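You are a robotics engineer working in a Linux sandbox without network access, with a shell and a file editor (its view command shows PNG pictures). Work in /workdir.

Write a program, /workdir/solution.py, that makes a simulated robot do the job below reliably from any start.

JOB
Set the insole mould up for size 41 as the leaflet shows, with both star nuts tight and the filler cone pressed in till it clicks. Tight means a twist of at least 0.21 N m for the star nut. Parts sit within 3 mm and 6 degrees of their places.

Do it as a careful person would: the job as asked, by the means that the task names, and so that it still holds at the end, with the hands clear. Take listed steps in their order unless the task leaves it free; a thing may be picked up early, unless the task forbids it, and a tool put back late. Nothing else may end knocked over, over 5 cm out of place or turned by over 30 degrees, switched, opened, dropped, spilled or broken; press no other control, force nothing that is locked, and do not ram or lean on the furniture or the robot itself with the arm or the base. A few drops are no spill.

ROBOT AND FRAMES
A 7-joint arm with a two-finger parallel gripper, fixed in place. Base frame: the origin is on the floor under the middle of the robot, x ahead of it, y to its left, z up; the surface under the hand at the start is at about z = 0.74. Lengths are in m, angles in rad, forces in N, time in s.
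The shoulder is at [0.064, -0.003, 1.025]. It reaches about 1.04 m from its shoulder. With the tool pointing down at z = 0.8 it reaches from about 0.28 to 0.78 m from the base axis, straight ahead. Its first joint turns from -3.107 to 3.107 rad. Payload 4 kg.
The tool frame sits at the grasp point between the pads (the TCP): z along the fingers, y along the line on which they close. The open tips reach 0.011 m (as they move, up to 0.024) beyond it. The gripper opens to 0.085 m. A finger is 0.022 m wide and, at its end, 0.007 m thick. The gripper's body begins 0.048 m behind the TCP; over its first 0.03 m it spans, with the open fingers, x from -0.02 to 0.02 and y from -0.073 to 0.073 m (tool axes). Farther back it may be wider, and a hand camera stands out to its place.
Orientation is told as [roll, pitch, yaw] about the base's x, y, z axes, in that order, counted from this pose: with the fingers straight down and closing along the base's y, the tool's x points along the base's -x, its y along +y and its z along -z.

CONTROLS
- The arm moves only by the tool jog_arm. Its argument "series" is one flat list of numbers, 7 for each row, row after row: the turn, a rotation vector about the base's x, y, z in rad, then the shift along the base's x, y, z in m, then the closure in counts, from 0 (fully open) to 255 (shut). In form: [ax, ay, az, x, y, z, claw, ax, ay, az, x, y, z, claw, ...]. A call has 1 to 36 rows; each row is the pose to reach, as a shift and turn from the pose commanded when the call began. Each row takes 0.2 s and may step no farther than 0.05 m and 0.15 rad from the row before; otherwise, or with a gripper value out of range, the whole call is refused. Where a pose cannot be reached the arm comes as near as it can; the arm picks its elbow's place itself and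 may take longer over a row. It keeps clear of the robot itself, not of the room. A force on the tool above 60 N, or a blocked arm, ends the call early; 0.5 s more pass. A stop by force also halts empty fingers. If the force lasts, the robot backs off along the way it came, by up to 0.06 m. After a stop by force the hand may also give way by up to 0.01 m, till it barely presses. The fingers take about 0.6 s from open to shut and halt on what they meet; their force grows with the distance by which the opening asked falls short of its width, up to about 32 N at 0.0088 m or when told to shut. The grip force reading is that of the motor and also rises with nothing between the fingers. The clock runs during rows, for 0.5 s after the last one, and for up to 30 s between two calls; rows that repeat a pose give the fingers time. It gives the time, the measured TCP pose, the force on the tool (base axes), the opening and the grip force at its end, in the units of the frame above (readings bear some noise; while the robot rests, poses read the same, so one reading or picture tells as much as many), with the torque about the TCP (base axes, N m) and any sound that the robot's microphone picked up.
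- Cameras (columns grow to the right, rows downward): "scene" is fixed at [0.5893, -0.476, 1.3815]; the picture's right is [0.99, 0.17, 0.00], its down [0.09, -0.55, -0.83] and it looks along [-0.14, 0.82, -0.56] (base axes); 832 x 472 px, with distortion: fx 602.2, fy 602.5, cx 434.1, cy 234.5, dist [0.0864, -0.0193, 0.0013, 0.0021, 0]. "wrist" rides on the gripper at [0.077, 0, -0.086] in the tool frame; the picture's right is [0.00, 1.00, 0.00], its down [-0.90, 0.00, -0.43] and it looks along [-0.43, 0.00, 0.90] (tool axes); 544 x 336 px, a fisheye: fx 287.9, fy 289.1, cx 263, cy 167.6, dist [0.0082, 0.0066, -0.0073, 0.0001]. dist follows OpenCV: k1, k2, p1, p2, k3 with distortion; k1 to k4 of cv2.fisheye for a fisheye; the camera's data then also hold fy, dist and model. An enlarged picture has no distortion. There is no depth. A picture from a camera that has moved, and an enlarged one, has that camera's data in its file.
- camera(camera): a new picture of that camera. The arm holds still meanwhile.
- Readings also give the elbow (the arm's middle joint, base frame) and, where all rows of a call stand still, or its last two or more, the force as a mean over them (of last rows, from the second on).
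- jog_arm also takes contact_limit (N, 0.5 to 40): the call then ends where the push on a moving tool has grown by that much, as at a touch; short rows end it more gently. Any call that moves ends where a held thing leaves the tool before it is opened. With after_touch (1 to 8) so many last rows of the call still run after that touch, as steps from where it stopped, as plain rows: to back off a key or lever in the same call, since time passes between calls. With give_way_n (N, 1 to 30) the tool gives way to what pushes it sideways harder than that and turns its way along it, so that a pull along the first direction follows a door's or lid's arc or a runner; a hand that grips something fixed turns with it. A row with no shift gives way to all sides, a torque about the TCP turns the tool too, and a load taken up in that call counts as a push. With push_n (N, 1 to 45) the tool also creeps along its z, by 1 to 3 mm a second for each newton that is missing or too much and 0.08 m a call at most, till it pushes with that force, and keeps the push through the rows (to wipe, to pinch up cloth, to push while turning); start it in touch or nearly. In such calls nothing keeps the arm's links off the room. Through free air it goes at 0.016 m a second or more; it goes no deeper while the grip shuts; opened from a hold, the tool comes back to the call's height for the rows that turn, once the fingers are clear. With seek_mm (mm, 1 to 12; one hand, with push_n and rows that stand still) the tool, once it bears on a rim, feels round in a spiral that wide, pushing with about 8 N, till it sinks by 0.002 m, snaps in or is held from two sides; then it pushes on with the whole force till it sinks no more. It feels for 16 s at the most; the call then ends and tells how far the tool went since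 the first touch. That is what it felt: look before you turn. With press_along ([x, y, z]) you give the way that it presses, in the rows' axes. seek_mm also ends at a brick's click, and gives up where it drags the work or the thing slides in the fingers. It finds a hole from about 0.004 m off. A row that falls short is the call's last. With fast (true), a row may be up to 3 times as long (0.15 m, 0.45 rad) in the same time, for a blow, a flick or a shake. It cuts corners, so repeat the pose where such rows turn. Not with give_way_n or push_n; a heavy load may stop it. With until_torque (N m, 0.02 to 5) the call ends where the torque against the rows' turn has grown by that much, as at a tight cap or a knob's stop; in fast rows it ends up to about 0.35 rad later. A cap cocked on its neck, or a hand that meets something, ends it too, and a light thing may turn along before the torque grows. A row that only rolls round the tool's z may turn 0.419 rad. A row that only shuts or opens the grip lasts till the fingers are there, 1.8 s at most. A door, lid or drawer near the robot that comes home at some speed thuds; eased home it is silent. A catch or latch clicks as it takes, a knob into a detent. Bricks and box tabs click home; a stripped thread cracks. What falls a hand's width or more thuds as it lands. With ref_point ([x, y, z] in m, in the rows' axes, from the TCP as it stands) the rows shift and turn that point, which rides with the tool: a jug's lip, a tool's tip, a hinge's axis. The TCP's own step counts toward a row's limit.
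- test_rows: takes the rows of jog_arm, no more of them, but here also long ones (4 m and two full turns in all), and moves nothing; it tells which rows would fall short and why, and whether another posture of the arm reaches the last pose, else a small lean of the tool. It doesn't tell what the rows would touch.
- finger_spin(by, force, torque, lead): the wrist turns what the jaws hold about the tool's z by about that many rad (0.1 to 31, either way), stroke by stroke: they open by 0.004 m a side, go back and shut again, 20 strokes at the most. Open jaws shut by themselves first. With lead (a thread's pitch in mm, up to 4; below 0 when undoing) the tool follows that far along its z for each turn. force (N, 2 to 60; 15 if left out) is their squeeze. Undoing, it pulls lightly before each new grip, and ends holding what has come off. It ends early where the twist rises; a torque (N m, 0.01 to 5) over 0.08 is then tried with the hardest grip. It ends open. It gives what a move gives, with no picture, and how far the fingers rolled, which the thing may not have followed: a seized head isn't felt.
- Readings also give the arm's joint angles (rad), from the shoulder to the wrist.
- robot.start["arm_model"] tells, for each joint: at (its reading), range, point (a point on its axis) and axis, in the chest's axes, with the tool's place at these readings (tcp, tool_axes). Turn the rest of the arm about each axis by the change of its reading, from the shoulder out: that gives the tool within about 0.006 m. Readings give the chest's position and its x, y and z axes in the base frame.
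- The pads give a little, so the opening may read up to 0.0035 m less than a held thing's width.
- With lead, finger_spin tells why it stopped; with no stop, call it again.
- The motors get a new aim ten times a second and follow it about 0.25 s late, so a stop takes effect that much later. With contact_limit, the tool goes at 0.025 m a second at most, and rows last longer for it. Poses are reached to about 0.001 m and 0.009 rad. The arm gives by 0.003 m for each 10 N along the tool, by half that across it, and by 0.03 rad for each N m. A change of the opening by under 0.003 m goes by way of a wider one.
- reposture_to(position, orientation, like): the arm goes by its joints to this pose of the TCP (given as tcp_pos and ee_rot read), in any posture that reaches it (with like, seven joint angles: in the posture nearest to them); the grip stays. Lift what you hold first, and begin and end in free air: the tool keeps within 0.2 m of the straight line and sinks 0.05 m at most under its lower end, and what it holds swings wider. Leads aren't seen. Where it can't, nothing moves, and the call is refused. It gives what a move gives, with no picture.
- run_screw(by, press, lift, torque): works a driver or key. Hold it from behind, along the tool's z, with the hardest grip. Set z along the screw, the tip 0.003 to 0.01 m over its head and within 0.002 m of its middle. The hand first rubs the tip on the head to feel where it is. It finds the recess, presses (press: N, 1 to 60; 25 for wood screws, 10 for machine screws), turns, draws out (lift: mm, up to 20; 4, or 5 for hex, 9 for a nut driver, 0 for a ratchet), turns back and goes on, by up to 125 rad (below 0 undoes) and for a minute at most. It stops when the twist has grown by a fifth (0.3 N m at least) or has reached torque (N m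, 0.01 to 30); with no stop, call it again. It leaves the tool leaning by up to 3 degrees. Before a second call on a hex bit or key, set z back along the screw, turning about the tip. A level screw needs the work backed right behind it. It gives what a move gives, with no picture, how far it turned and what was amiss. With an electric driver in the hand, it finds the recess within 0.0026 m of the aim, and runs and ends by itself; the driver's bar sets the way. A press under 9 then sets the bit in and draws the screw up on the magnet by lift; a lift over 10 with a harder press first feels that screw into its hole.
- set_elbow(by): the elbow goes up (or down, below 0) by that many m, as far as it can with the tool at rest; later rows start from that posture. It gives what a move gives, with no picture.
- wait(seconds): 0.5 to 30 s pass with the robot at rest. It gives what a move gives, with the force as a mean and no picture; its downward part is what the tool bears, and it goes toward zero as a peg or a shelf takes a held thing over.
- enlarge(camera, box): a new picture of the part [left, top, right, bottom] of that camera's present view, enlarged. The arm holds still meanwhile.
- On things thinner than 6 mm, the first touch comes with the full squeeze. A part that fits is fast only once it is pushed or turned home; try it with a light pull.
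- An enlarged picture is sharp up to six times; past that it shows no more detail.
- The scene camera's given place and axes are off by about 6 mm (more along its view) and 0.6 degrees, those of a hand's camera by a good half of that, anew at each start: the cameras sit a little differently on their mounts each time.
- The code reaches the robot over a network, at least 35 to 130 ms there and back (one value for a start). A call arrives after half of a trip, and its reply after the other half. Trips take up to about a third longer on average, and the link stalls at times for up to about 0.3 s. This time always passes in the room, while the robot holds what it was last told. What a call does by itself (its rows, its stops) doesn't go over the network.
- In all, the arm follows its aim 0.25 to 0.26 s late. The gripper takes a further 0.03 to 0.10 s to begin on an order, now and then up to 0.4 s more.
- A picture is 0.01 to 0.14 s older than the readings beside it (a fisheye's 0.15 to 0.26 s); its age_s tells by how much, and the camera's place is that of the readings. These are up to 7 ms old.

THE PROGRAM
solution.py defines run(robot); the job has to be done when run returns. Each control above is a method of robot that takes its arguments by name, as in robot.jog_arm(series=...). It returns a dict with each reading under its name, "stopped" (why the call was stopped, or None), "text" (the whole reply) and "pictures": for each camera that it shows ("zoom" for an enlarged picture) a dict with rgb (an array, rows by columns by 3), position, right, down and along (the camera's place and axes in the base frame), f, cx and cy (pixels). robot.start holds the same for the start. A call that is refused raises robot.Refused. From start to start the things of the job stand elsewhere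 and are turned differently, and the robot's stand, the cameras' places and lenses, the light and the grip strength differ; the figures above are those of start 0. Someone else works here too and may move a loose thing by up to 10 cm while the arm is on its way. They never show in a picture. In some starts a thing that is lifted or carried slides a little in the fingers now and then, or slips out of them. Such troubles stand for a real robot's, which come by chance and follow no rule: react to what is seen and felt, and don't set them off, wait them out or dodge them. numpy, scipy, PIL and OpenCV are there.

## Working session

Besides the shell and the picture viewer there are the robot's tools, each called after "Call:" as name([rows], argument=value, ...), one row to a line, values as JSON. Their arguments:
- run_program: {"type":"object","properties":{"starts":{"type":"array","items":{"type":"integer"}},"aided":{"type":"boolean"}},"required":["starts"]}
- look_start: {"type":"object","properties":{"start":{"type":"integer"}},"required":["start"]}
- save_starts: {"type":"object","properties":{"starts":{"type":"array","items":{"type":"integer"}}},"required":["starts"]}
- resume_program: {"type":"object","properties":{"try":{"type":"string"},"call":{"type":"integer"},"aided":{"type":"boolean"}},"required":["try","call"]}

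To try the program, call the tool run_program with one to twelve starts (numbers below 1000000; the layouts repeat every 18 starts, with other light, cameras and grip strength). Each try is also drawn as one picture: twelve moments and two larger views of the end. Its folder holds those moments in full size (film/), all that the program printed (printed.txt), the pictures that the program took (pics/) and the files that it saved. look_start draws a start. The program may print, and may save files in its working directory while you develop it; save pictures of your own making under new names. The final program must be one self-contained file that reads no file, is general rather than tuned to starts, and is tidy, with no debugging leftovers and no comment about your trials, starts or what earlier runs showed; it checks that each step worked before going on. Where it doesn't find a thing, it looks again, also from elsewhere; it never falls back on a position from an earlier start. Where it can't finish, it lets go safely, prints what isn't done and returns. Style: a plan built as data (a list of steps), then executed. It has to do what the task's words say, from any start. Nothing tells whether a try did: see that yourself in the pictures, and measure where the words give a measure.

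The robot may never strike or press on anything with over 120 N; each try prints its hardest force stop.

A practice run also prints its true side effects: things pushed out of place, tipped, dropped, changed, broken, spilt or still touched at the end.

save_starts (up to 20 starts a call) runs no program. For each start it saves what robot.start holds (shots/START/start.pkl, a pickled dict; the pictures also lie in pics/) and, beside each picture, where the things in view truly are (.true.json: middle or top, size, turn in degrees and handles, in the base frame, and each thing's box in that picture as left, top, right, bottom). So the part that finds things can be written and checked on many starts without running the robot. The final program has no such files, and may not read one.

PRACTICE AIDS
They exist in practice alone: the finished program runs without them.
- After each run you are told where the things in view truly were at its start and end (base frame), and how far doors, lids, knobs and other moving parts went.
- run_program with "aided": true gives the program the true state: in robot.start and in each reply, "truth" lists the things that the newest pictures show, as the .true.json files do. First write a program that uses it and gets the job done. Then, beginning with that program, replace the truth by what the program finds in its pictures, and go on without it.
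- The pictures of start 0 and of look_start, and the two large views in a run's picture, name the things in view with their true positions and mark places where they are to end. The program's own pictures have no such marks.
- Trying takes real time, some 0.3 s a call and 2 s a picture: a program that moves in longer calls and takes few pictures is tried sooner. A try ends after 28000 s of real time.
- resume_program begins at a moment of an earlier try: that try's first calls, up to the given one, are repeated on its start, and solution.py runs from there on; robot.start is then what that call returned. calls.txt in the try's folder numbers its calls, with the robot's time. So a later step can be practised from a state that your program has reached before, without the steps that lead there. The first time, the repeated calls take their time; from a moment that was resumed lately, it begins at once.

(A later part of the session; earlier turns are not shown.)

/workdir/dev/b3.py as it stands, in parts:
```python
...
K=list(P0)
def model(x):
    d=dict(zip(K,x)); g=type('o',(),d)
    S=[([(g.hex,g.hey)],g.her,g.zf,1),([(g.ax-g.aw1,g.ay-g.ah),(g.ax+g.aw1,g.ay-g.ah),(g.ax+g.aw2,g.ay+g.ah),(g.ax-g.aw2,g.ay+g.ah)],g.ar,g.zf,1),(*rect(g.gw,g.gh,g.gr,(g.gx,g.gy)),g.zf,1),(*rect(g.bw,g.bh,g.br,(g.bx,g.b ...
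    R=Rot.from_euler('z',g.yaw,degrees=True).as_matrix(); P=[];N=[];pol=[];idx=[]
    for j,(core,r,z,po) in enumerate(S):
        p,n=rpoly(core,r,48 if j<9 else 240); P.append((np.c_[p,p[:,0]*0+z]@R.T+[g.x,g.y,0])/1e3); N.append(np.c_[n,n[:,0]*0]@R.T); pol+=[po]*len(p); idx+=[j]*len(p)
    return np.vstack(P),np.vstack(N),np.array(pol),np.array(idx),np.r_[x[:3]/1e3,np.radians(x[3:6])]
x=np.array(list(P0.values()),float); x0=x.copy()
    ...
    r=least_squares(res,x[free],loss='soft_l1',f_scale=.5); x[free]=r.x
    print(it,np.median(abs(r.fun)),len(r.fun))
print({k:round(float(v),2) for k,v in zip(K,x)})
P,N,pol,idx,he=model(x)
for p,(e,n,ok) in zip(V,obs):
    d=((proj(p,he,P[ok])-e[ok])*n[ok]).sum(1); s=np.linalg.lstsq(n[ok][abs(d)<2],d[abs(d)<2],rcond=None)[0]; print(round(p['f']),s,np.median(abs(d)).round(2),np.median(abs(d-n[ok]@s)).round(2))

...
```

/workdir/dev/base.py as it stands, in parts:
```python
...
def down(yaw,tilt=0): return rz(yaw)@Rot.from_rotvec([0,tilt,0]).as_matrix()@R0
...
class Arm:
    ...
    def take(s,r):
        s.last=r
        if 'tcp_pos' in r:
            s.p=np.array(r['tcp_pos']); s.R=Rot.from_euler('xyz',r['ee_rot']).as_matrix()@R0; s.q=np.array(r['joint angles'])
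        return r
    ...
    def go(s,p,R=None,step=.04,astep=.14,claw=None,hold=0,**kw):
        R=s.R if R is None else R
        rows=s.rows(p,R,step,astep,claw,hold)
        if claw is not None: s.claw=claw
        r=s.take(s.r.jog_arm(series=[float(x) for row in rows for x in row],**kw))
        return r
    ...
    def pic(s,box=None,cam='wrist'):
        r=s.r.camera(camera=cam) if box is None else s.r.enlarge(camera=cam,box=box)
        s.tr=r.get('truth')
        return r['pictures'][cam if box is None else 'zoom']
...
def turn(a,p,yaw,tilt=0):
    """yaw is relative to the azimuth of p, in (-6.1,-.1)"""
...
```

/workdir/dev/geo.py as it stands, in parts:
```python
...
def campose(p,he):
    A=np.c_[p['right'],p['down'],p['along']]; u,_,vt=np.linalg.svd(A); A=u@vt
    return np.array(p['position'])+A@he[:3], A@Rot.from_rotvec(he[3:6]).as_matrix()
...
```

```bash
cd /workdir; python3 - <<'E'
s=open('dev/b3.py').read()
s=s.replace("sr=3.4)","sr=3.4,fs=0,du=0,dv=0,fy=0,k1=0)")
s=s.replace("np.r_[x[:3]/1e3,np.radians(x[3:6])]","np.r_[x[:3]/1e3,np.radians(x[3:6]),g.fs,g.du,g.dv,g.fy,g.k1]")
s=s.replace("def model(x):","""import os
USE=np.array(eval(os.environ['USE']))
def proj(p,he,P):
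    c,A=campose(p,he); d=(P-c)@A; e=he[6:]*USE; x=d[...,0]/d[...,2]; y=d[...,1]/d[...,2]; f=p['f']*(1+e[0]/100+e[4]/100*(x*x+y*y))
    return np.stack([p['cx']+e[1]+f*x,p['cy']+e[2]+f*(1+e[3]/100)*y],-1)
def model(x):""")
s=s[:s.index('ims=[]')].replace("    print(it,","    if it==8: print(it,").replace("print(round(p['f']),s,np.median(abs(d)).round(2),np.median(abs(d-n[ok]@s)).round(2))","print(s,end=' ')")
open('dev/b4.py','w').write(s)
E
for u in 1,0,0,0,0 1,1,1,0,0 1,1,1,1,1; do USE=$u python3 dev/b4.py; echo; done
```

```text
8 0.2805860811495524 4825
{'hx': 0.21, 'hy': -2.19, 'hz': 9.12, 'ra': -0.0, 'rb': -0.07, 'rc': -0.13, 'x': 467.39, 'y': 359.32, 'yaw': -44.98, 'zf': 758.45, 'zt': 768.15, 'zs': 793.42, 'W': 308.62, 'H': 142.96, 'Rr': 8.15, 'hex': -95.68, 'hey': -0.12, 'her': 14.42, 'ax': -39.81, 'ay': -3.58, 'aw1': 17.98, 'aw2': 10.92, 'ah': 7.33, 'ar': 3.64, 'gx': 14.11, 'gy': -3.08, 'gw': 26.88, 'gh': 18.97, 'gr': 2.59, 'bx': 58.94, 'by': 0.89, 'bw': 20.91, 'bh': 36.9, 'br': 8.97, 'tx': 103.75, 'ty': 6.84, 'tr': 8.92, 'p1x': -131.75, 'p1y': -50.04, 'p2x': 131.68, 'p2y': -50.02, 'pr': 5.69, 's1x': 0.12, 's1y': 56.83, 's2x': 0.12, 's2y': -56.92, 'sr': 2.95, 'fs': 0.3, 'du': 0.0, 'dv': 0.0, 'fy': 0.0, 'k1': 0.0}
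[-0.3   0.39] [-0.24  0.9 ] [-0.29  0.79] [-0.25 -0.21] [-0.26 -0.33] [-0.1  -0.27] [-0.21 -0.03] [ 0.18 -0.52] [-0.28 -0.11] [-0.22 -0.08] [ 0.17 -0.95] [ 0.54 -0.03] [ 0.8  -0.17] [ 0.65 -0.17] [0.14 0.29] [0.11 0.52] [0.04 0.23] [-0.15  0.04] [ 0.45 -0.12] [0.13 0.03] [ 0.11 -0.11] 
8 0.28899819896092116 4824
{'hx': 0.04, 'hy': -2.04, 'hz': 9.03, 'ra': -0.01, 'rb': -0.08, 'rc': -0.13, 'x': 467.39, 'y': 359.32, 'yaw': -44.98, 'zf': 758.43, 'zt': 768.14, 'zs': 793.44, 'W': 308.61, 'H': 142.95, 'Rr': 8.15, 'hex': -95.69, 'hey': -0.12, 'her': 14.42, 'ax': -39.81, 'ay': -3.58, 'aw1': 18.0, 'aw2': 10.92, 'ah': 7.34, 'ar': 3.63, 'gx': 14.1, 'gy': -3.08, 'gw': 26.88, 'gh': 18.98, 'gr': 2.59, 'bx': 58.94, 'by': 0.88, 'bw': 20.91, 'bh': 36.89, 'br': 8.97, 'tx': 103.73, 'ty': 6.84, 'tr': 8.92, 'p1x': -131.74, 'p1y': -50.04, 'p2x': 131.69, 'p2y': -50.01, 'pr': 5.69, 's1x': 0.12, 's1y': 56.82, 's2x': 0.13, 's2y': -56.93, 'sr': 2.95, 'fs': 0.33, 'du': -0.82, 'dv': 0.64, 'fy': 0.0, 'k1': 0.0}
[-0.32  0.39] [-0.22  0.86] [-0.26  0.74] [-0.3  -0.21] [-0.26 -0.3 ] [-0.08 -0.25] [-0.19 -0.07] [ 0.18 -0.54] [-0.28 -0.11] [-0.2  -0.12] [ 0.13 -0.87] [0.54 0.01] [ 0.86 -0.19] [ 0.66 -0.14] [0.17 0.27] [0.14 0.51] [0.1  0.22] [-0.19  0.08] [ 0.39 -0.1 ] [0.11 0.01] [0.04 0.01] 
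8 0.27677551386267585 4825
{'hx': 0.04, 'hy': -1.84, 'hz': 8.67, 'ra': 0.02, 'rb': -0.08, 'rc': -0.13, 'x': 467.38, 'y': 359.33, 'yaw': -44.98, 'zf': 758.44, 'zt': 768.12, 'zs': 793.5, 'W': 308.53, 'H': 142.94, 'Rr': 8.22, 'hex': -95.68, 'hey': -0.12, 'her': 14.42, 'ax': -39.81, 'ay': -3.57, 'aw1': 18.0, 'aw2': 10.92, 'ah': 7.34, 'ar': 3.63, 'gx': 14.12, 'gy': -3.08, 'gw': 26.88, 'gh': 18.98, 'gr': 2.58, 'bx': 58.95, 'by': 0.89, 'bw': 20.91, 'bh': 36.9, 'br': 8.98, 'tx': 103.73, 'ty': 6.83, 'tr': 8.91, 'p1x': -131.74, 'p1y': -50.03, 'p2x': 131.68, 'p2y': -50.0, 'pr': 5.68, 's1x': 0.13, 's1y': 56.79, 's2x': 0.14, 's2y': -56.94, 'sr': 2.95, 'fs': 0.44, 'du': -0.81, 'dv': 0.8, 'fy': -0.04, 'k1': 0.2}
[-0.25  0.4 ] [-0.23  0.88] [-0.28  0.7 ] [-0.31 -0.13] [-0.25 -0.32] [-0.02 -0.2 ] [-0.13 -0.07] [ 0.22 -0.58] [-0.25 -0.08] [-0.22 -0.24] [ 0.01 -0.91] [0.43 0.04] [ 0.86 -0.13] [ 0.7  -0.11] [0.11 0.16] [0.12 0.51] [0.06 0.18] [-0.19  0.15] [ 0.39 -0.22] [ 0.1  -0.06] [ 0.04 -0.02] 
```

```bash
cd /workdir; cat > dev/e5.py <<'E'
def run(robot):
    a=Arm(robot); s=robot.start['pictures']['scene']
    def sz(P,rad):
        d=P-s['position']; h=rad/np.linalg.norm(d)*s['f']; u=s['cx']+s['f']*(d@s['right'])/(d@s['along']); v=s['cy']+s['f']*(d@s['down'])/(d@s['along'])
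        p=a.pic([int(u-h*1.76),max(0,int(v-h)),int(u+h*1.76),int(v+h)],'scene'); a.log.append((a.p,a.R,a.last['width'],p))
    p=np.array([.5,.2,.86]); v=p+[0,0,.06]-s['position']; v/=np.linalg.norm(v); az=np.arctan2(v[1],v[0]); el=np.arcsin(-v[2])
    tilt=Rot.from_rotvec(np.array([-np.sin(az),np.cos(az),0])*el).as_matrix()
    for yaw in (az-np.pi,az-1.5*np.pi):
        turn(a,p,yaw); r=a.go(p,tilt@down(yaw),hold=2); print(r['text'][-400:])
        for c in ((0,170) if yaw==az-np.pi else (170,)):
            a.go(a.p,claw=c,hold=4); sz(a.p-a.R[:,2]*.06,.11)
        a.go(p,down(yaw))
    for c in (0,40,80,120,140,160,180,200,220,240,255):
        r=a.go(a.p,claw=c,hold=1); print(c,r['width'],r['gripper_force'],r['clock'])
    a.pic(); a.go(a.p,claw=170,hold=2); a.pic(); a.go(a.p,claw=0,hold=2)
    turn(a,np.array([.45,.36,.86]),-.8); T=np.array([.45,.36,.84]); R=down(-.8)
    for d in ([0,0,0],[0,0,0],[0,0,0],[.0005,0,0],[.0005,0,0],[.0005,.002,0],[.0005,.002,0],[.0005,.002,-.01],[.0005,.002,-.01]):
        r=a.go(T+d,R,hold=1); print('err',np.round((a.p-T-d)*1e3,1),np.round(Rot.from_matrix(a.R@R.T).as_rotvec()*1e3,1),r['clock'],r['contact_force'])
    for k in range(4):
        r=a.take(robot.wait(seconds=.5)); print(r['tcp_pos'],r['ee_rot'],r['contact_force'],r['moment'])
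    print(r['text'])
    print(robot.test_rows(series=[0,0,0,.1,0,0,0,0,0,0,.5,0,0,0]))
    pickle.dump(a.log,open('log.pkl','wb'))
E
cat dev/base.py dev/e5.py > solution.py
```

```text
(no output)
```

Call:
run_program(starts=[0], aided=true)

```text
start 0: the program ran to its end; ended at 52 s after 42 calls; force stops 0; side effects: none; picture: runs/007_start0/film.png
truly, at the start (base frame, m): insole mould middle [0.426, 0.403, 0.767], turned -72.0 degrees; heel core middle [0.686, 0.071, 0.747], turned 23.0 degrees; arch core middle [0.806, 0.274, 0.747], turned 42.0 degrees; gold size plug middle [0.607, 0.083, 0.765], turned -45.0 degrees; ball core middle [0.582, 0.207, 0.765], turned -45.0 degrees; toe core middle [0.706, 0.247, 0.765], turned -152.0 degrees; guide pin middle [0.674, 0.306, 0.767], turned 135.0 degrees; guide pin middle [0.745, 0.235, 0.767], turned 135.0 degrees; clear mould plate middle [0.164, 0.685, 0.783], turned 45.0 degrees; star nut middle [0.179, 0.544, 0.758], turned -87.0 degrees; star nut middle [0.592, 0.476, 0.749], turned -64.0 degrees; filler cone middle [0.805, 0.144, 0.764], turned 7.0 degrees; grey size plug middle [0.564, 0.126, 0.765], turned -45.0 degrees
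truly, at the end (base frame, m): insole mould middle [0.426, 0.403, 0.767], turned -72.0 degrees; heel core middle [0.686, 0.071, 0.747], turned 23.0 degrees; arch core middle [0.806, 0.274, 0.747], turned 42.0 degrees; gold size plug middle [0.607, 0.083, 0.765], turned -45.0 degrees; ball core middle [0.582, 0.207, 0.765], turned -45.0 degrees; toe core middle [0.706, 0.247, 0.765], turned -152.0 degrees; guide pin middle [0.674, 0.306, 0.767], turned 135.0 degrees; guide pin middle [0.745, 0.235, 0.767], turned 135.0 degrees; clear mould plate middle [0.164, 0.685, 0.783], turned 45.0 degrees; star nut middle [0.179, 0.544, 0.758], turned -87.0 degrees; star nut middle [0.592, 0.476, 0.749], turned -64.0 degrees; filler cone middle [0.805, 0.144, 0.764], turned 7.0 degrees; mould parts board middle [0.639, 0.2, 0.749], turned -45.0 degrees; grey size plug middle [0.564, 0.126, 0.765], turned -45.0 degrees; mould leaflet middle [0.655, 0.621, 0.873], turned -45.0 degrees; mould lid board middle [0.194, 0.656, 0.751], turned -45.0 degrees
aches the last pose from here)', 'would fall short': 'row 2 (row 2: joint 4 at its end (1 is at the shoulder); short by 0.259 m and 0.0 rad; no clear posture reaches the last pose from here)', 'truth': [{'name': 'insole mould', 'centre': [0.426, 0.403, 0.767], 'size': [0.31, 0.144, 0.054], 'yaw': -72.0, 'tilt': 0, 'foot_top_z': [0.74, 0.794]}, {'name': 'heel core', 'centre': [0.686, 0.071, 0.747], 'size': [0.028, 0.028, 0.014], 'yaw': 23.0, 'tilt': 0, 'foot_top_z': [0.74, 0.754]}, {'name': 'arch core', 'centre': [0.806, 0.274, 0.747], 'size': [0.042, 0.021, 0.014], 'yaw': 42.0, 'tilt': 0, 'foot_top_z': [0.74, 0.754]}, {'name': 'gold size plug', 'centre': [0.607, 0.083, 0.765], 'size': [0.026, 0.018, 0.014], 'yaw': -45.0, 'tilt': 0, 'foot_top_z':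 [0.758, 0.772]}, {'name': 'ball core', 'centre': [0.582, 0.207, 0.765], 'size': [0.02, 0.036, 0.014], 'yaw': -45.0, 'tilt': 0, 'foot_top_z': [0.758, 0.772]}, {'name': 'toe core', 'centre': [0.706, 0.247, 0.765], 'size': [0.017, 0.017, 0.014], 'yaw': -152.0, 'tilt': 0, 'foot_top_z': [0.758, 0.772]}, {'name': 'guide pin', 'centre': [0.674, 0.306, 0.767], 'size': [0.01, 0.01, 0.045], 'yaw': 135.0, 'tilt': 0, 'foot_top_z': [0.745, 0.79]}, {'name': 'guide pin', 'centre': [0.745, 0.235, 0.767], 'size': [0.01, 0.01, 0.045], 'yaw': 135.0, 'tilt': 0, 'foot_top_z': [0.745, 0.79]}, {'name': 'clear mould plate', 'centre': [0.164, 0.685, 0.783], 'size': [0.29, 0.136, 0.04], 'yaw': 45.0, 'tilt': 0, 'foot_top_z': [0.763, 0.803]}, {'name': 'star nut', 'centre': [0.179, 0.544, 0.758], 'size': [0.032, 0.028, 0.019], 'yaw': -87.0, 'tilt': 0, 'foot_top_z': [0.749, 0.768]}, {'name': 'star nut', 'centre': [0.592, 0.476, 0.749], 'size': [0.032, 0.028, 0.019], 'yaw': -64.0, 'tilt': 0, 'foot_top_z': [0.74, 0.759]}, {'name': 'filler cone', 'centre': [0.805, 0.144, 0.764], 'size': [0.04, 0.038, 0.049], 'yaw': 7.0, 'tilt': 0, 'foot_top_z': [0.74, 0.789]}, {'name': 'mould parts board', 'centre': [0.639, 0.2, 0.749], 'size': [0.19, 0.29, 0.018], 'yaw': -45.0, 'tilt': 0, 'foot_top_z': [0.74, 0.758]}, {'name': 'grey size plug', 'centre': [0.564, 0.126, 0.765], 'size': [0.026, 0.018, 0.014], 'yaw': -45.0, 'tilt': 0, 'foot_top_z': [0.758, 0.772]}, {'name': 'mould leaflet', 'centre': [0.655, 0.621, 0.873], 'size': [0.42, 0.193, 0.265], 'yaw': -45.0, 'tilt': 0, 'foot_top_z': [0.74, 1.005]}, {'name': 'mould lid board', 'centre': [0.194, 0.656, 0.751], 'size': [0.24, 0.31, 0.023], 'yaw': -45.0, 'tilt': 0, 'foot_top_z': [0.74, 0.763]}], 'pictures': {}}
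```

```bash
cd /workdir; cat > dev/g1.py <<'E'
import sys; sys.path.insert(0,'dev')
from geo import *
L=pickle.load(open('runs/007_start0/log.pkl','rb')); ims=[]
for k,(p,R,w,v) in enumerate(L):
    A,Z=np.meshgrid(np.arange(-110,110,.4),np.arange(-170,50,.4)); ax=1 if k<2 else 0
    P=p+(A[...,None]*R[:,ax]+Z[...,None]*R[:,2])/1e3
    uv=proj(v,np.zeros(6),P).astype(np.float32); im=cv2.remap(v['rgb'],uv[...,0],uv[...,1],1); im=(255*(im/255.)**.6).astype(np.uint8)
    for t in range(-100,101,20): cv2.line(im,(int((t+110)/.4),0),(int((t+110)/.4),600),(255,255*(t==0),0),1)
    for t in range(-160,41,20): cv2.line(im,(0,int((t+170)/.4)),(600,int((t+170)/.4)),(255,255*(t==0),0),1)
    ims.append(im); print(w)
cv2.imwrite('dev/v/a.png',np.hstack(ims)[...,::-1])
E
python3 dev/g1.py; head -60 runs/007_start0/printed.txt | grep -v -e chest -e ^width -e force:
```

```text
0.0851
0.0284
0.0284
2, -0.593, -1.438]
moment: [0.01, -0.03, 0.03]
joint angles: [1.035, 0.878, 0.567, 1.421, 0.11, 1.208, 1.065]
elbow: [0.2324, 0.2786, 1.2882]
joints allow a turn about the tool's z of: [5.061, -2.443]
.0, -3.012]
moment: [-0.02, -0.02, -0.01]
joint angles: [1.213, 1.009, 0.969, 1.419, -0.225, 1.236, -0.234]
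elbow: [0.1913, 0.3329, 1.2433]
joints allow a turn about the tool's z of: [3.491, -4.014]
0 0.0852 0.1 20.0
40 0.0725 0.0 21.2
80 0.0582 0.0 22.3
120 0.0453 0.1 23.5
140 0.0385 0.1 24.7
160 0.0313 0.0 25.9
180 0.025 0.0 27.1
200 0.0182 0.1 28.2
220 0.0116 0.1 29.4
240 0.0051 0.0 30.6
255 0.0 25.7 31.8
err [-0.2 -0.1  0.9] [ 0.   2.8 -1. ] 40.0 [-0.6, -0.5, -0.5]
err [ 0.8  0.  -0.3] [ 0.   2.8 -1. ] 41.0 [-0.5, 0.2, 0.6]
err [ 0.4  0.4 -0.8] [0. 0. 7.] 42.1 [-0.2, -1.1, -0.5]
err [-0.3 -0.1  0.4] [ 1.4  1.4 -1. ] 43.1 [-0.2, 0.7, -0.1]
err [-0.3 -0.9 -0.6] [ 1.4  1.4 -1. ] 44.1 [0.6, 0.1, 0.2]
err [1.  0.  0.1] [ 0.  0. -1.] 45.0 [-0.4, 0.4, 0.0]
err [-0.1 -0.3 -0.2] [ 0.  0. -1.] 46.0 [-0.8, 0.1, 0.5]
err [ 0.4  0.3 -0.8] [ 1.4  1.4 -1. ] 47.0 [0.2, 0.0, 0.7]
err [-0.8  0.3  0.4] [ 1.4  1.4 -1. ] 48.0 [-0.5, 0.1, 0.8]
[0.4497, 0.3623, 0.8302] [0.0, 0.002, -0.801] [0.1, -0.8, -0.1] [0.03, 0.0, -0.03]
[0.4497, 0.3623, 0.8303] [0.0, 0.002, -0.801] [-0.5, -0.1, -0.5] [0.02, 0.03, -0.02]
[0.4497, 0.3623, 0.8303] [0.0, 0.002, -0.801] [0.4, -0.1, 0.1] [-0.01, 0.01, 0.0]
[0.4497, 0.3623, 0.8303] [0.0, 0.002, -0.801] [0.1, -0.4, -0.7] [-0.01, -0.02, -0.02]
clock: 52.2
tcp_pos: [0.4497, 0.3623, 0.8303]
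ee_rot: [0.0, 0.002, -0.801]
moment: [-0.01, -0.02, -0.02]
joint angles: [0.826, 0.744, 0.136, 1.497, -0.119, 0.909, 1.688]
elbow: [0.257, 0.207, 1.3358]
{'stopped': None, 'text': 'would fall short: row 2 (row 2: joint 4 at its end (1 is at the shoulder); short by 0.259 m and 0.0 rad; no clear posture reaches the last pose from here)', 'would fall short': 'row 2 (row 2: joint 4 at its end (1 is at the shoulder); short by 0.259 m and 0.0 rad; no clear posture reaches the last pose from here)', 'truth': [{'name': 'insole mould', 'centre': [0.426, 0.403, 0.767], 'size': [0.31, 0.144, 0.054], 'yaw': -72.0, 'tilt': 0, 'foot_top_z': [0.74, 0.794]}, {'name': 'heel core', 'centre': [0.686, 0.071, 0.747], 'size': [0.028, 0.028, 0.014], 'yaw': 23.0, 'tilt': 0, 'foot_top_z': [0.74, 0.754]}, {'name': 'arch core', 'centre': [0.806, 0.274, 0.747], 'size': [0.042, 0.021, 0.014], 'yaw': 42.0, 'tilt': 0, 'foot_top_z': [0.74, 0.754]}, {'name': 'gold size plug', 'centre': [0.607, 0.083, 0.765], 'size': [0.026, 0.018, 0.014], 'yaw': -45.0, 'tilt': 0, 'foot_top_z': [0.758, 0.772]}, {'name': 'ball core', 'centre': [0.582, 0.207, 0.765], 'size': [0.02, 0.036, 0.014], 'yaw': -45.0, 'tilt': 0, 'foot_top_z': [0.758, 0.772]}, {'name': 'toe core', 'centre': [0.706, 0.247, 0.765], 'size': [0.017, 0.017, 0.014], 'yaw': -152.0, 'tilt': 0, 'foot_top_z': [0.758, 0.772]}, {'name': 'guide pin', 'centre': [0.674, 0.306, 0.767], 'size': [0.01, 0.01, 0.045], 'yaw': 135.0, 'tilt': 0, 'foot_top_z': [0.745, 0.79]}, {'name': 'guide pin', 'centre': [0.745, 0.235, 0.767], 'size': [0.01, 0.01, 0.045], 'yaw': 135.0, 'tilt': 0, 'foot_top_z': [0.745, 0.79]}, {'name': 'clear mould plate', 'centre': [0.164, 0.685, 0.783], 'size': [0.29, 0.136, 0.04], 'yaw': 45.0, 'tilt': 0, 'foot_top_z': [0.763, 0.803]}, {'name': 'star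 nut', 'centre': [0.179, 0.544, 0.758], 'size': [0.032, 0.028, 0.019], 'yaw': -87.0, 'tilt': 0, 'foot_top_z': [0.749, 0.768]}, {'name': 'star nut', 'centre': [0.592, 0.476, 0.749], 'size': [0.032, 0.028, 0.019], 'yaw': -64.0, 'tilt': 0, 'foot_top_z': [0.74, 0.759]}, {'name': 'filler cone', 'centre': [0.805, 0.144, 0.764], 'size': [0.04, 0.038, 0.049], 'yaw': 7.0, 'tilt': 0, 'foot_top_z': [0.74, 0.789]}, {'name': 'mould parts board', 'centre': [0.639, 0.2, 0.749], 'size': [0.19, 0.29, 0.018], 'yaw': -45.0, 'tilt': 0, 'foot_top_z': [0.74, 0.758]}, {'name': 'grey size plug', 'centre': [0.564, 0.126, 0.765], 'size': [0.026, 0.018, 0.014], 'yaw': -45.0, 'tilt': 0, 'foot_top_z': [0.758, 0.772]}, {'name': 'mould leaflet', 'centre': [0.655, 0.621, 0.873], 'size': [0.42, 0.193, 0.265], 'yaw': -45.0, 'tilt': 0, 'foot_top_z': [0.74, 1.005]}, {'name': 'mould lid board', 'centre': [0.194, 0.656, 0.751], 'size': [0.24, 0.31, 0.023], 'yaw': -45.0, 'tilt': 0, 'foot_top_z': [0.74, 0.763]}], 'pictures': {}}
```

View /workdir/dev/v/a.png

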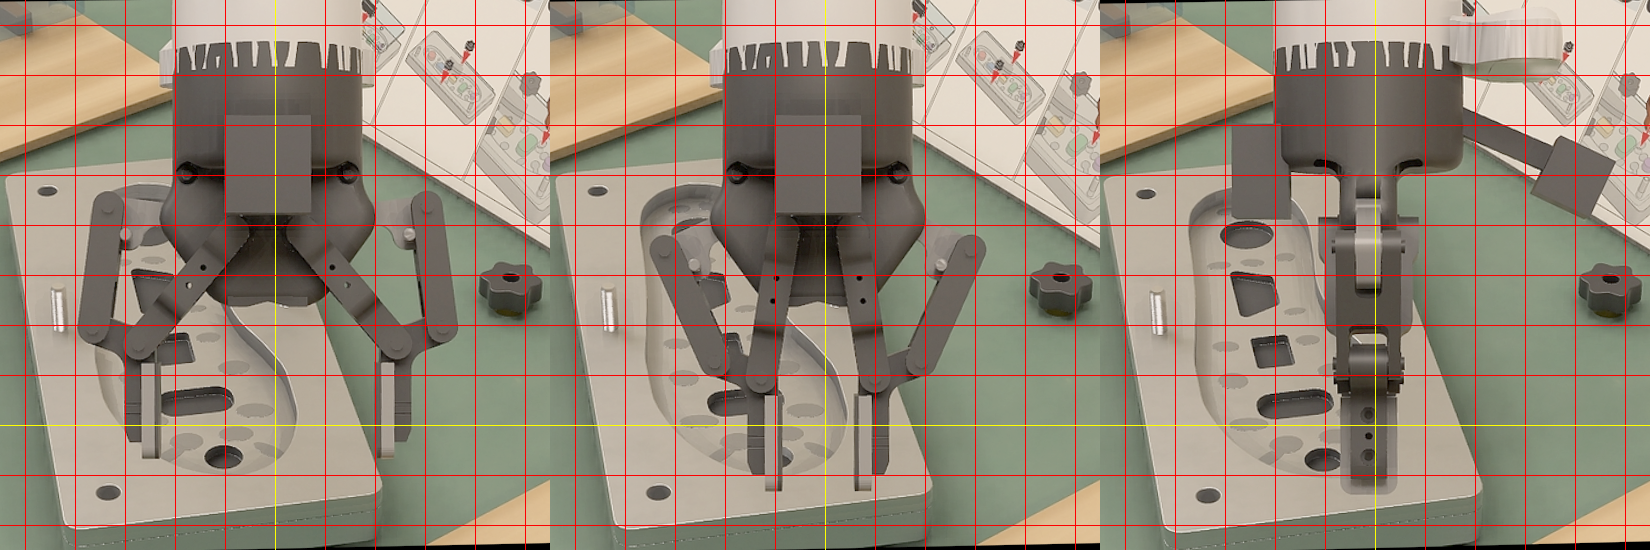

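```bash
cd /workdir; cat > dev/e6.py <<'E'
def run(robot):
    a=Arm(robot); np.set_printoptions(precision=1,suppress=True)
    turn(a,np.array([.45,.36,.86]),-.8); a.take(robot.wait(seconds=1))
    p0=a.p.copy();R0_=a.R.copy(); c=np.zeros(6)
    def step(d,hold=1):
        d=np.array(d,float); c[:]+=d
        r=a.take(robot.jog_arm(series=[*map(float,d/1e3),0]*(1+hold)))
        print(c,'->',Rot.from_matrix(a.R@R0_.T).as_rotvec()*1e3,(a.p-p0)*1e3)
    step([0]*6)
    for k in range(8): step([0,0,0,.25,0,0])
    for k in range(4): step([0,0,0,0,-.3,0])
    for k in range(4): step([0,0,0,0,0,-.3])
    for k in range(5): step([0,0,3,0,0,0])
    for k in range(3): step([3,0,0,0,0,0])
    step([0,0,0,10.2,0,-20]);step([0,0,0,-10.2,0,20]);step([0,0,0,0,0,-20]);step([0,0,0,0,0,-20],3)
E
cat dev/base.py dev/e6.py > solution.py
```

```text
(no output)
```

Call:
run_program(starts=[0,3])

```text
start 0: the program ran to its end; ended at 32 s after 31 calls; force stops 0; side effects: none; picture: runs/008_start0/film.png
truly, at the start (base frame, m): insole mould middle [0.426, 0.403, 0.767], turned -72.0 degrees; heel core middle [0.686, 0.071, 0.747], turned 23.0 degrees; arch core middle [0.806, 0.274, 0.747], turned 42.0 degrees; gold size plug middle [0.607, 0.083, 0.765], turned -45.0 degrees; ball core middle [0.582, 0.207, 0.765], turned -45.0 degrees; toe core middle [0.706, 0.247, 0.765], turned -152.0 degrees; guide pin middle [0.674, 0.306, 0.767], turned 135.0 degrees; guide pin middle [0.745, 0.235, 0.767], turned 135.0 degrees; clear mould plate middle [0.164, 0.685, 0.783], turned 45.0 degrees; star nut middle [0.179, 0.544, 0.758], turned -87.0 degrees; star nut middle [0.592, 0.476, 0.749], turned -64.0 degrees; filler cone middle [0.805, 0.144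, 0.764], turned 7.0 degrees; grey size plug middle [0.564, 0.126, 0.765], turned -45.0 degrees
truly, at the end (base frame, m): insole mould middle [0.426, 0.403, 0.767], turned -72.0 degrees; heel core middle [0.686, 0.071, 0.747], turned 23.0 degrees; arch core middle [0.806, 0.274, 0.747], turned 42.0 degrees; gold size plug middle [0.607, 0.083, 0.765], turned -45.0 degrees; ball core middle [0.582, 0.207, 0.765], turned -45.0 degrees; toe core middle [0.706, 0.247, 0.765], turned -152.0 degrees; guide pin middle [0.674, 0.306, 0.767], turned 135.0 degrees; guide pin middle [0.745, 0.235, 0.767], turned 135.0 degrees; clear mould plate middle [0.164, 0.685, 0.783], turned 45.0 degrees; star nut middle [0.179, 0.544, 0.758], turned -87.0 degrees; star nut middle [0.592, 0.476, 0.749], turned -64.0 degrees; filler cone middle [0.805, 0.144, 0.764], turned 7.0 degrees; mould parts board middle [0.639, 0.2, 0.749], turned -45.0 degrees; grey size plug middle [0.564, 0.126, 0.765], turned -45.0 degrees; mould leaflet middle [0.655, 0.621, 0.873], turned -45.0 degrees; mould lid board middle [0.194, 0.656, 0.751], turned -45.0 degrees
[0. 0. 0. 0. 0. 0.] -> [0. 0. 0.] [0. 0. 0.]
[0.  0.  0.  0.2 0.  0. ] -> [0. 0. 0.] [0. 0. 0.]
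[0.  0.  0.  0.5 0.  0. ] -> [0. 0. 0.] [0. 0. 0.]
[0.  0.  0.  0.8 0.  0. ] -> [0. 0. 0.] [0. 0. 0.]
[0. 0. 0. 1. 0. 0.] -> [0. 0. 0.] [ 0.7  0.  -1. ]
[0.  0.  0.  1.2 0.  0. ] -> [0. 0. 0.] [ 0.7  0.1 -0.9]
[0.  0.  0.  1.5 0.  0. ] -> [0. 0. 0.] [ 0.6  0.1 -0.9]
[0.  0.  0.  1.8 0.  0. ] -> [0. 0. 0.] [ 0.6  0.1 -0.9]
[0. 0. 0. 2. 0. 0.] -> [0. 0. 0.] [ 0.9 -1.  -1. ]
[ 0.   0.   0.   2.  -0.3  0. ] -> [0. 0. 0.] [ 0.8 -0.9 -1. ]
[ 0.   0.   0.   2.  -0.6  0. ] -> [0. 0. 0.] [ 0.8 -0.9 -1. ]
[ 0.   0.   0.   2.  -0.9  0. ] -> [0. 0. 0.] [ 0.7 -1.1 -2. ]
[ 0.   0.   0.   2.  -1.2  0. ] -> [0. 0. 0.] [ 2.  -2.  -2.1]
[ 0.   0.   0.   2.  -1.2 -0.3] -> [0. 0. 0.] [ 1.9 -2.  -2.2]
[ 0.   0.   0.   2.  -1.2 -0.6] -> [0. 0. 0.] [ 1.9 -2.  -2.1]
[ 0.   0.   0.   2.  -1.2 -0.9] -> [0. 0. 0.] [ 2.1 -2.9 -3. ]
[ 0.   0.   0.   2.  -1.2 -1.2] -> [0. 0. 0.] [ 1. -2. -3.]
[ 0.   0.   3.   2.  -1.2 -1.2] -> [0. 0. 0.] [ 1.1 -2.  -3. ]
[ 0.   0.   6.   2.  -1.2 -1.2] -> [0. 0. 0.] [ 1.1 -2.  -3.1]
[ 0.   0.   9.   2.  -1.2 -1.2] -> [0.7 0.7 8. ] [ 2.2 -2.2 -3.1]
[ 0.   0.  12.   2.  -1.2 -1.2] -> [0.7 0.7 8. ] [ 2.1 -2.1 -2.9]
[ 0.   0.  15.   2.  -1.2 -1.2] -> [0.7 0.7 8. ] [ 2.1 -2.1 -3. ]
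[ 3.   0.  15.   2.  -1.2 -1.2] -> [9.2 2.1 8. ] [ 2. -2. -2.]
[ 6.   0.  15.   2.  -1.2 -1.2] -> [9.2 2.1 8. ] [ 2.  -1.  -1.7]
[ 9.   0.  15.   2.  -1.2 -1.2] -> [9.2 2.1 8. ] [ 1.7 -1.2 -3. ]
[  9.    0.   15.   12.2  -1.2 -21.2] -> [9.9 2.8 8. ] [ 10.5  -0.7 -21.9]
[ 9.   0.  15.   2.  -1.2 -1.2] -> [10.6  0.6 10. ] [ 1.7 -2.6 -2.7]
[  9.    0.   15.    2.   -1.2 -21.2] -> [9.2 0.6 8. ] [  1.6  -3.  -22.8]
[  9.    0.   15.    2.   -1.2 -41.2] -> [9.2 0.6 8. ] [  2.8  -1.7 -42.7]

start 3: the program ran to its end; ended at 32 s after 31 calls; force stops 0; side effects: none; picture: runs/008_start3/film.png
truly, at the start (base frame, m): insole mould middle [0.443, 0.536, 0.767], turned 137.0 degrees; heel core middle [0.76, 0.332, 0.765], turned -68.0 degrees; arch core middle [0.34, 0.34, 0.747], turned 153.0 degrees; gold size plug middle [0.566, 0.194, 0.765], turned -47.0 degrees; ball core middle [0.545, 0.318, 0.765], turned -47.0 degrees; toe core middle [0.293, 0.526, 0.747], turned 130.0 degrees; guide pin middle [0.641, 0.414, 0.767], turned 133.0 degrees; guide pin middle [0.709, 0.341, 0.767], turned 133.0 degrees; clear mould plate middle [0.171, 0.769, 0.783], turned 43.0 degrees; star nut middle [0.225, 0.606, 0.758], turned -109.0 degrees; star nut middle [0.269, 0.661, 0.758], turned 176.0 degrees; filler cone middle [0.75, 0.234, 0.764], turned -117.0 degrees; grey size plug middle [0.525, 0.238, 0.765], turned -47.0 degrees; mould parts board middle [0.602, 0.309, 0.749], turned -47.0 degrees
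truly, at the end (base frame, m): insole mould middle [0.443, 0.536, 0.767], turned 137.0 degrees; heel core middle [0.76, 0.332, 0.765], turned -68.0 degrees; arch core middle [0.34, 0.34, 0.747], turned 153.0 degrees; gold size plug middle [0.566, 0.194, 0.765], turned -47.0 degrees; ball core middle [0.545, 0.318, 0.765], turned -47.0 degrees; toe core middle [0.293, 0.526, 0.747], turned 130.0 degrees; guide pin middle [0.641, 0.414, 0.767], turned 133.0 degrees; guide pin middle [0.709, 0.341, 0.767], turned 133.0 degrees; clear mould plate middle [0.171, 0.769, 0.783], turned 43.0 degrees; star nut middle [0.225, 0.606, 0.758], turned -109.0 degrees; star nut middle [0.269, 0.661, 0.758], turned 176.0 degrees; filler cone middle [0.75, 0.234, 0.764], turned -117.0 degrees; grey size plug middle [0.525, 0.238, 0.765], turned -47.0 degrees; mould parts board middle [0.602, 0.309, 0.749], turned -47.0 degrees; mould leaflet middle [0.587, 0.774, 0.873], turned -51.0 degrees
[0. 0. 0. 0. 0. 0.] -> [0. 0. 0.] [ 0.   0.  -0.1]
[0.  0.  0.  0.2 0.  0. ] -> [0. 0. 0.] [ 0.   0.  -0.1]
[0.  0.  0.  0.5 0.  0. ] -> [0. 0. 0.] [ 0.8 -0.5  0.1]
[0.  0.  0.  0.8 0.  0. ] -> [-0.7  0.7 -0. ] [ 0.7 -0.5  0. ]
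[0. 0. 0. 1. 0. 0.] -> [0. 0. 0.] [ 0.7 -0.5  0.1]
[0.  0.  0.  1.2 0.  0. ] -> [-0.7  0.7 -0. ] [ 0.7 -0.5  0. ]
[0.  0.  0.  1.5 0.  0. ] -> [0. 0. 0.] [ 0.7 -0.5  0. ]
[0.  0.  0.  1.8 0.  0. ] -> [-0.7  0.7 -0. ] [ 0.7 -0.5  0. ]
[0. 0. 0. 2. 0. 0.] -> [0. 0. 0.] [ 0.7 -0.5  0. ]
[ 0.   0.   0.   2.  -0.3  0. ] -> [0. 0. 0.] [ 1.5 -1.3 -0.1]
[ 0.   0.   0.   2.  -0.6  0. ] -> [-0.7  0.7 -0. ] [ 1.4 -1.3 -0.2]
[ 0.   0.   0.   2.  -0.9  0. ] -> [0. 0. 0.] [ 1.4 -1.3 -0.1]
[ 0.   0.   0.   2.  -1.2  0. ] -> [-0.7  0.7 -0. ] [ 1.4 -1.3 -0.1]
[ 0.   0.   0.   2.  -1.2 -0.3] -> [0. 0. 0.] [ 1.4 -1.3 -0.1]
[ 0.   0.   0.   2.  -1.2 -0.6] -> [0. 0. 0.] [ 1.4 -1.3 -0.1]
[ 0.   0.   0.   2.  -1.2 -0.9] -> [-0.7  0.7 -0. ] [ 1.4 -1.1 -1.1]
[ 0.   0.   0.   2.  -1.2 -1.2] -> [0. 0. 0.] [ 1.4 -1.1 -1. ]
[ 0.   0.   3.   2.  -1.2 -1.2] -> [0. 0. 0.] [ 1.4 -1.1 -1. ]
[ 0.   0.   6.   2.  -1.2 -1.2] -> [-0.  0.  8.] [ 1.4 -1.1 -1. ]
[ 0.   0.   9.   2.  -1.2 -1.2] -> [-1.4  1.4  8. ] [ 1.4 -1.1 -1. ]
[ 0.   0.  12.   2.  -1.2 -1.2] -> [-1.4  1.4  8. ] [ 1.4 -1.1 -1. ]
[ 0.   0.  15.   2.  -1.2 -1.2] -> [-1.4  1.4 17. ] [ 1.4 -1.2 -1. ]
[ 3.   0.  15.   2.  -1.2 -1.2] -> [12.  2. 17.] [ 2.2 -1.8 -1.3]
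[ 6.   0.  15.   2.  -1.2 -1.2] -> [10.6  3.5 17. ] [ 2.  -1.8 -1.3]
[ 9.   0.  15.   2.  -1.2 -1.2] -> [12.  2. 17.] [ 2.  -1.8 -1.3]
[  9.    0.   15.   12.2  -1.2 -21.2] -> [10.6  3.5 17. ] [ 11.4  -1.6 -22.1]
[ 9.   0.  15.   2.  -1.2 -1.2] -> [12.  2. 17.] [ 1.8 -1.7 -0.7]
[  9.    0.   15.    2.   -1.2 -21.2] -> [10.6  3.5 17. ] [  1.3  -2.7 -20.9]
[  9.    0.   15.    2.   -1.2 -41.2] -> [10.6  3.5 17. ] [  1.3  -2.9 -41.6]
```

```bash
cd /workdir; cat runs/008*/printed.txt; ls runs
```

```text
[0. 0. 0. 0. 0. 0.] -> [0. 0. 0.] [0. 0. 0.]
[0.  0.  0.  0.2 0.  0. ] -> [0. 0. 0.] [0. 0. 0.]
[0.  0.  0.  0.5 0.  0. ] -> [0. 0. 0.] [0. 0. 0.]
[0.  0.  0.  0.8 0.  0. ] -> [0. 0. 0.] [0. 0. 0.]
[0. 0. 0. 1. 0. 0.] -> [0. 0. 0.] [ 0.7  0.  -1. ]
[0.  0.  0.  1.2 0.  0. ] -> [0. 0. 0.] [ 0.7  0.1 -0.9]
[0.  0.  0.  1.5 0.  0. ] -> [0. 0. 0.] [ 0.6  0.1 -0.9]
[0.  0.  0.  1.8 0.  0. ] -> [0. 0. 0.] [ 0.6  0.1 -0.9]
[0. 0. 0. 2. 0. 0.] -> [0. 0. 0.] [ 0.9 -1.  -1. ]
[ 0.   0.   0.   2.  -0.3  0. ] -> [0. 0. 0.] [ 0.8 -0.9 -1. ]
[ 0.   0.   0.   2.  -0.6  0. ] -> [0. 0. 0.] [ 0.8 -0.9 -1. ]
[ 0.   0.   0.   2.  -0.9  0. ] -> [0. 0. 0.] [ 0.7 -1.1 -2. ]
[ 0.   0.   0.   2.  -1.2  0. ] -> [0. 0. 0.] [ 2.  -2.  -2.1]
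[ 0.   0.   0.   2.  -1.2 -0.3] -> [0. 0. 0.] [ 1.9 -2.  -2.2]
[ 0.   0.   0.   2.  -1.2 -0.6] -> [0. 0. 0.] [ 1.9 -2.  -2.1]
[ 0.   0.   0.   2.  -1.2 -0.9] -> [0. 0. 0.] [ 2.1 -2.9 -3. ]
[ 0.   0.   0.   2.  -1.2 -1.2] -> [0. 0. 0.] [ 1. -2. -3.]
[ 0.   0.   3.   2.  -1.2 -1.2] -> [0. 0. 0.] [ 1.1 -2.  -3. ]
[ 0.   0.   6.   2.  -1.2 -1.2] -> [0. 0. 0.] [ 1.1 -2.  -3.1]
[ 0.   0.   9.   2.  -1.2 -1.2] -> [0.7 0.7 8. ] [ 2.2 -2.2 -3.1]
[ 0.   0.  12.   2.  -1.2 -1.2] -> [0.7 0.7 8. ] [ 2.1 -2.1 -2.9]
[ 0.   0.  15.   2.  -1.2 -1.2] -> [0.7 0.7 8. ] [ 2.1 -2.1 -3. ]
[ 3.   0.  15.   2.  -1.2 -1.2] -> [9.2 2.1 8. ] [ 2. -2. -2.]
[ 6.   0.  15.   2.  -1.2 -1.2] -> [9.2 2.1 8. ] [ 2.  -1.  -1.7]
[ 9.   0.  15.   2.  -1.2 -1.2] -> [9.2 2.1 8. ] [ 1.7 -1.2 -3. ]
[  9.    0.   15.   12.2  -1.2 -21.2] -> [9.9 2.8 8. ] [ 10.5  -0.7 -21.9]
[ 9.   0.  15.   2.  -1.2 -1.2] -> [10.6  0.6 10. ] [ 1.7 -2.6 -2.7]
[  9.    0.   15.    2.   -1.2 -21.2] -> [9.2 0.6 8. ] [  1.6  -3.  -22.8]
[  9.    0.   15.    2.   -1.2 -41.2] -> [9.2 0.6 8. ] [  2.8  -1.7 -42.7]
[0. 0. 0. 0. 0. 0.] -> [0. 0. 0.] [ 0.   0.  -0.1]
[0.  0.  0.  0.2 0.  0. ] -> [0. 0. 0.] [ 0.   0.  -0.1]
[0.  0.  0.  0.5 0.  0. ] -> [0. 0. 0.] [ 0.8 -0.5  0.1]
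[0.  0.  0.  0.8 0.  0. ] -> [-0.7  0.7 -0. ] [ 0.7 -0.5  0. ]
[0. 0. 0. 1. 0. 0.] -> [0. 0. 0.] [ 0.7 -0.5  0.1]
[0.  0.  0.  1.2 0.  0. ] -> [-0.7  0.7 -0. ] [ 0.7 -0.5  0. ]
[0.  0.  0.  1.5 0.  0. ] -> [0. 0. 0.] [ 0.7 -0.5  0. ]
[0.  0.  0.  1.8 0.  0. ] -> [-0.7  0.7 -0. ] [ 0.7 -0.5  0. ]
[0. 0. 0. 2. 0. 0.] -> [0. 0. 0.] [ 0.7 -0.5  0. ]
[ 0.   0.   0.   2.  -0.3  0. ] -> [0. 0. 0.] [ 1.5 -1.3 -0.1]
[ 0.   0.   0.   2.  -0.6  0. ] -> [-0.7  0.7 -0. ] [ 1.4 -1.3 -0.2]
[ 0.   0.   0.   2.  -0.9  0. ] -> [0. 0. 0.] [ 1.4 -1.3 -0.1]
[ 0.   0.   0.   2.  -1.2  0. ] -> [-0.7  0.7 -0. ] [ 1.4 -1.3 -0.1]
[ 0.   0.   0.   2.  -1.2 -0.3] -> [0. 0. 0.] [ 1.4 -1.3 -0.1]
[ 0.   0.   0.   2.  -1.2 -0.6] -> [0. 0. 0.] [ 1.4 -1.3 -0.1]
[ 0.   0.   0.   2.  -1.2 -0.9] -> [-0.7  0.7 -0. ] [ 1.4 -1.1 -1.1]
[ 0.   0.   0.   2.  -1.2 -1.2] -> [0. 0. 0.] [ 1.4 -1.1 -1. ]
[ 0.   0.   3.   2.  -1.2 -1.2] -> [0. 0. 0.] [ 1.4 -1.1 -1. ]
[ 0.   0.   6.   2.  -1.2 -1.2] -> [-0.  0.  8.] [ 1.4 -1.1 -1. ]
[ 0.   0.   9.   2.  -1.2 -1.2] -> [-1.4  1.4  8. ] [ 1.4 -1.1 -1. ]
[ 0.   0.  12.   2.  -1.2 -1.2] -> [-1.4  1.4  8. ] [ 1.4 -1.1 -1. ]
[ 0.   0.  15.   2.  -1.2 -1.2] -> [-1.4  1.4 17. ] [ 1.4 -1.2 -1. ]
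[ 3.   0.  15.   2.  -1.2 -1.2] -> [12.  2. 17.] [ 2.2 -1.8 -1.3]
[ 6.   0.  15.   2.  -1.2 -1.2] -> [10.6  3.5 17. ] [ 2.  -1.8 -1.3]
[ 9.   0.  15.   2.  -1.2 -1.2] -> [12.  2. 17.] [ 2.  -1.8 -1.3]
[  9.    0.   15.   12.2  -1.2 -21.2] -> [10.6  3.5 17. ] [ 11.4  -1.6 -22.1]
[ 9.   0.  15.   2.  -1.2 -1.2] -> [12.  2. 17.] [ 1.8 -1.7 -0.7]
[  9.    0.   15.    2.   -1.2 -21.2] -> [10.6  3.5 17. ] [  1.3  -2.7 -20.9]
[  9.    0.   15.    2.   -1.2 -41.2] -> [10.6  3.5 17. ] [  1.3  -2.9 -41.6]
002_start16
003_start16
004_start16
005_start16
006_start12
007_start0
008_start0
008_start3
```

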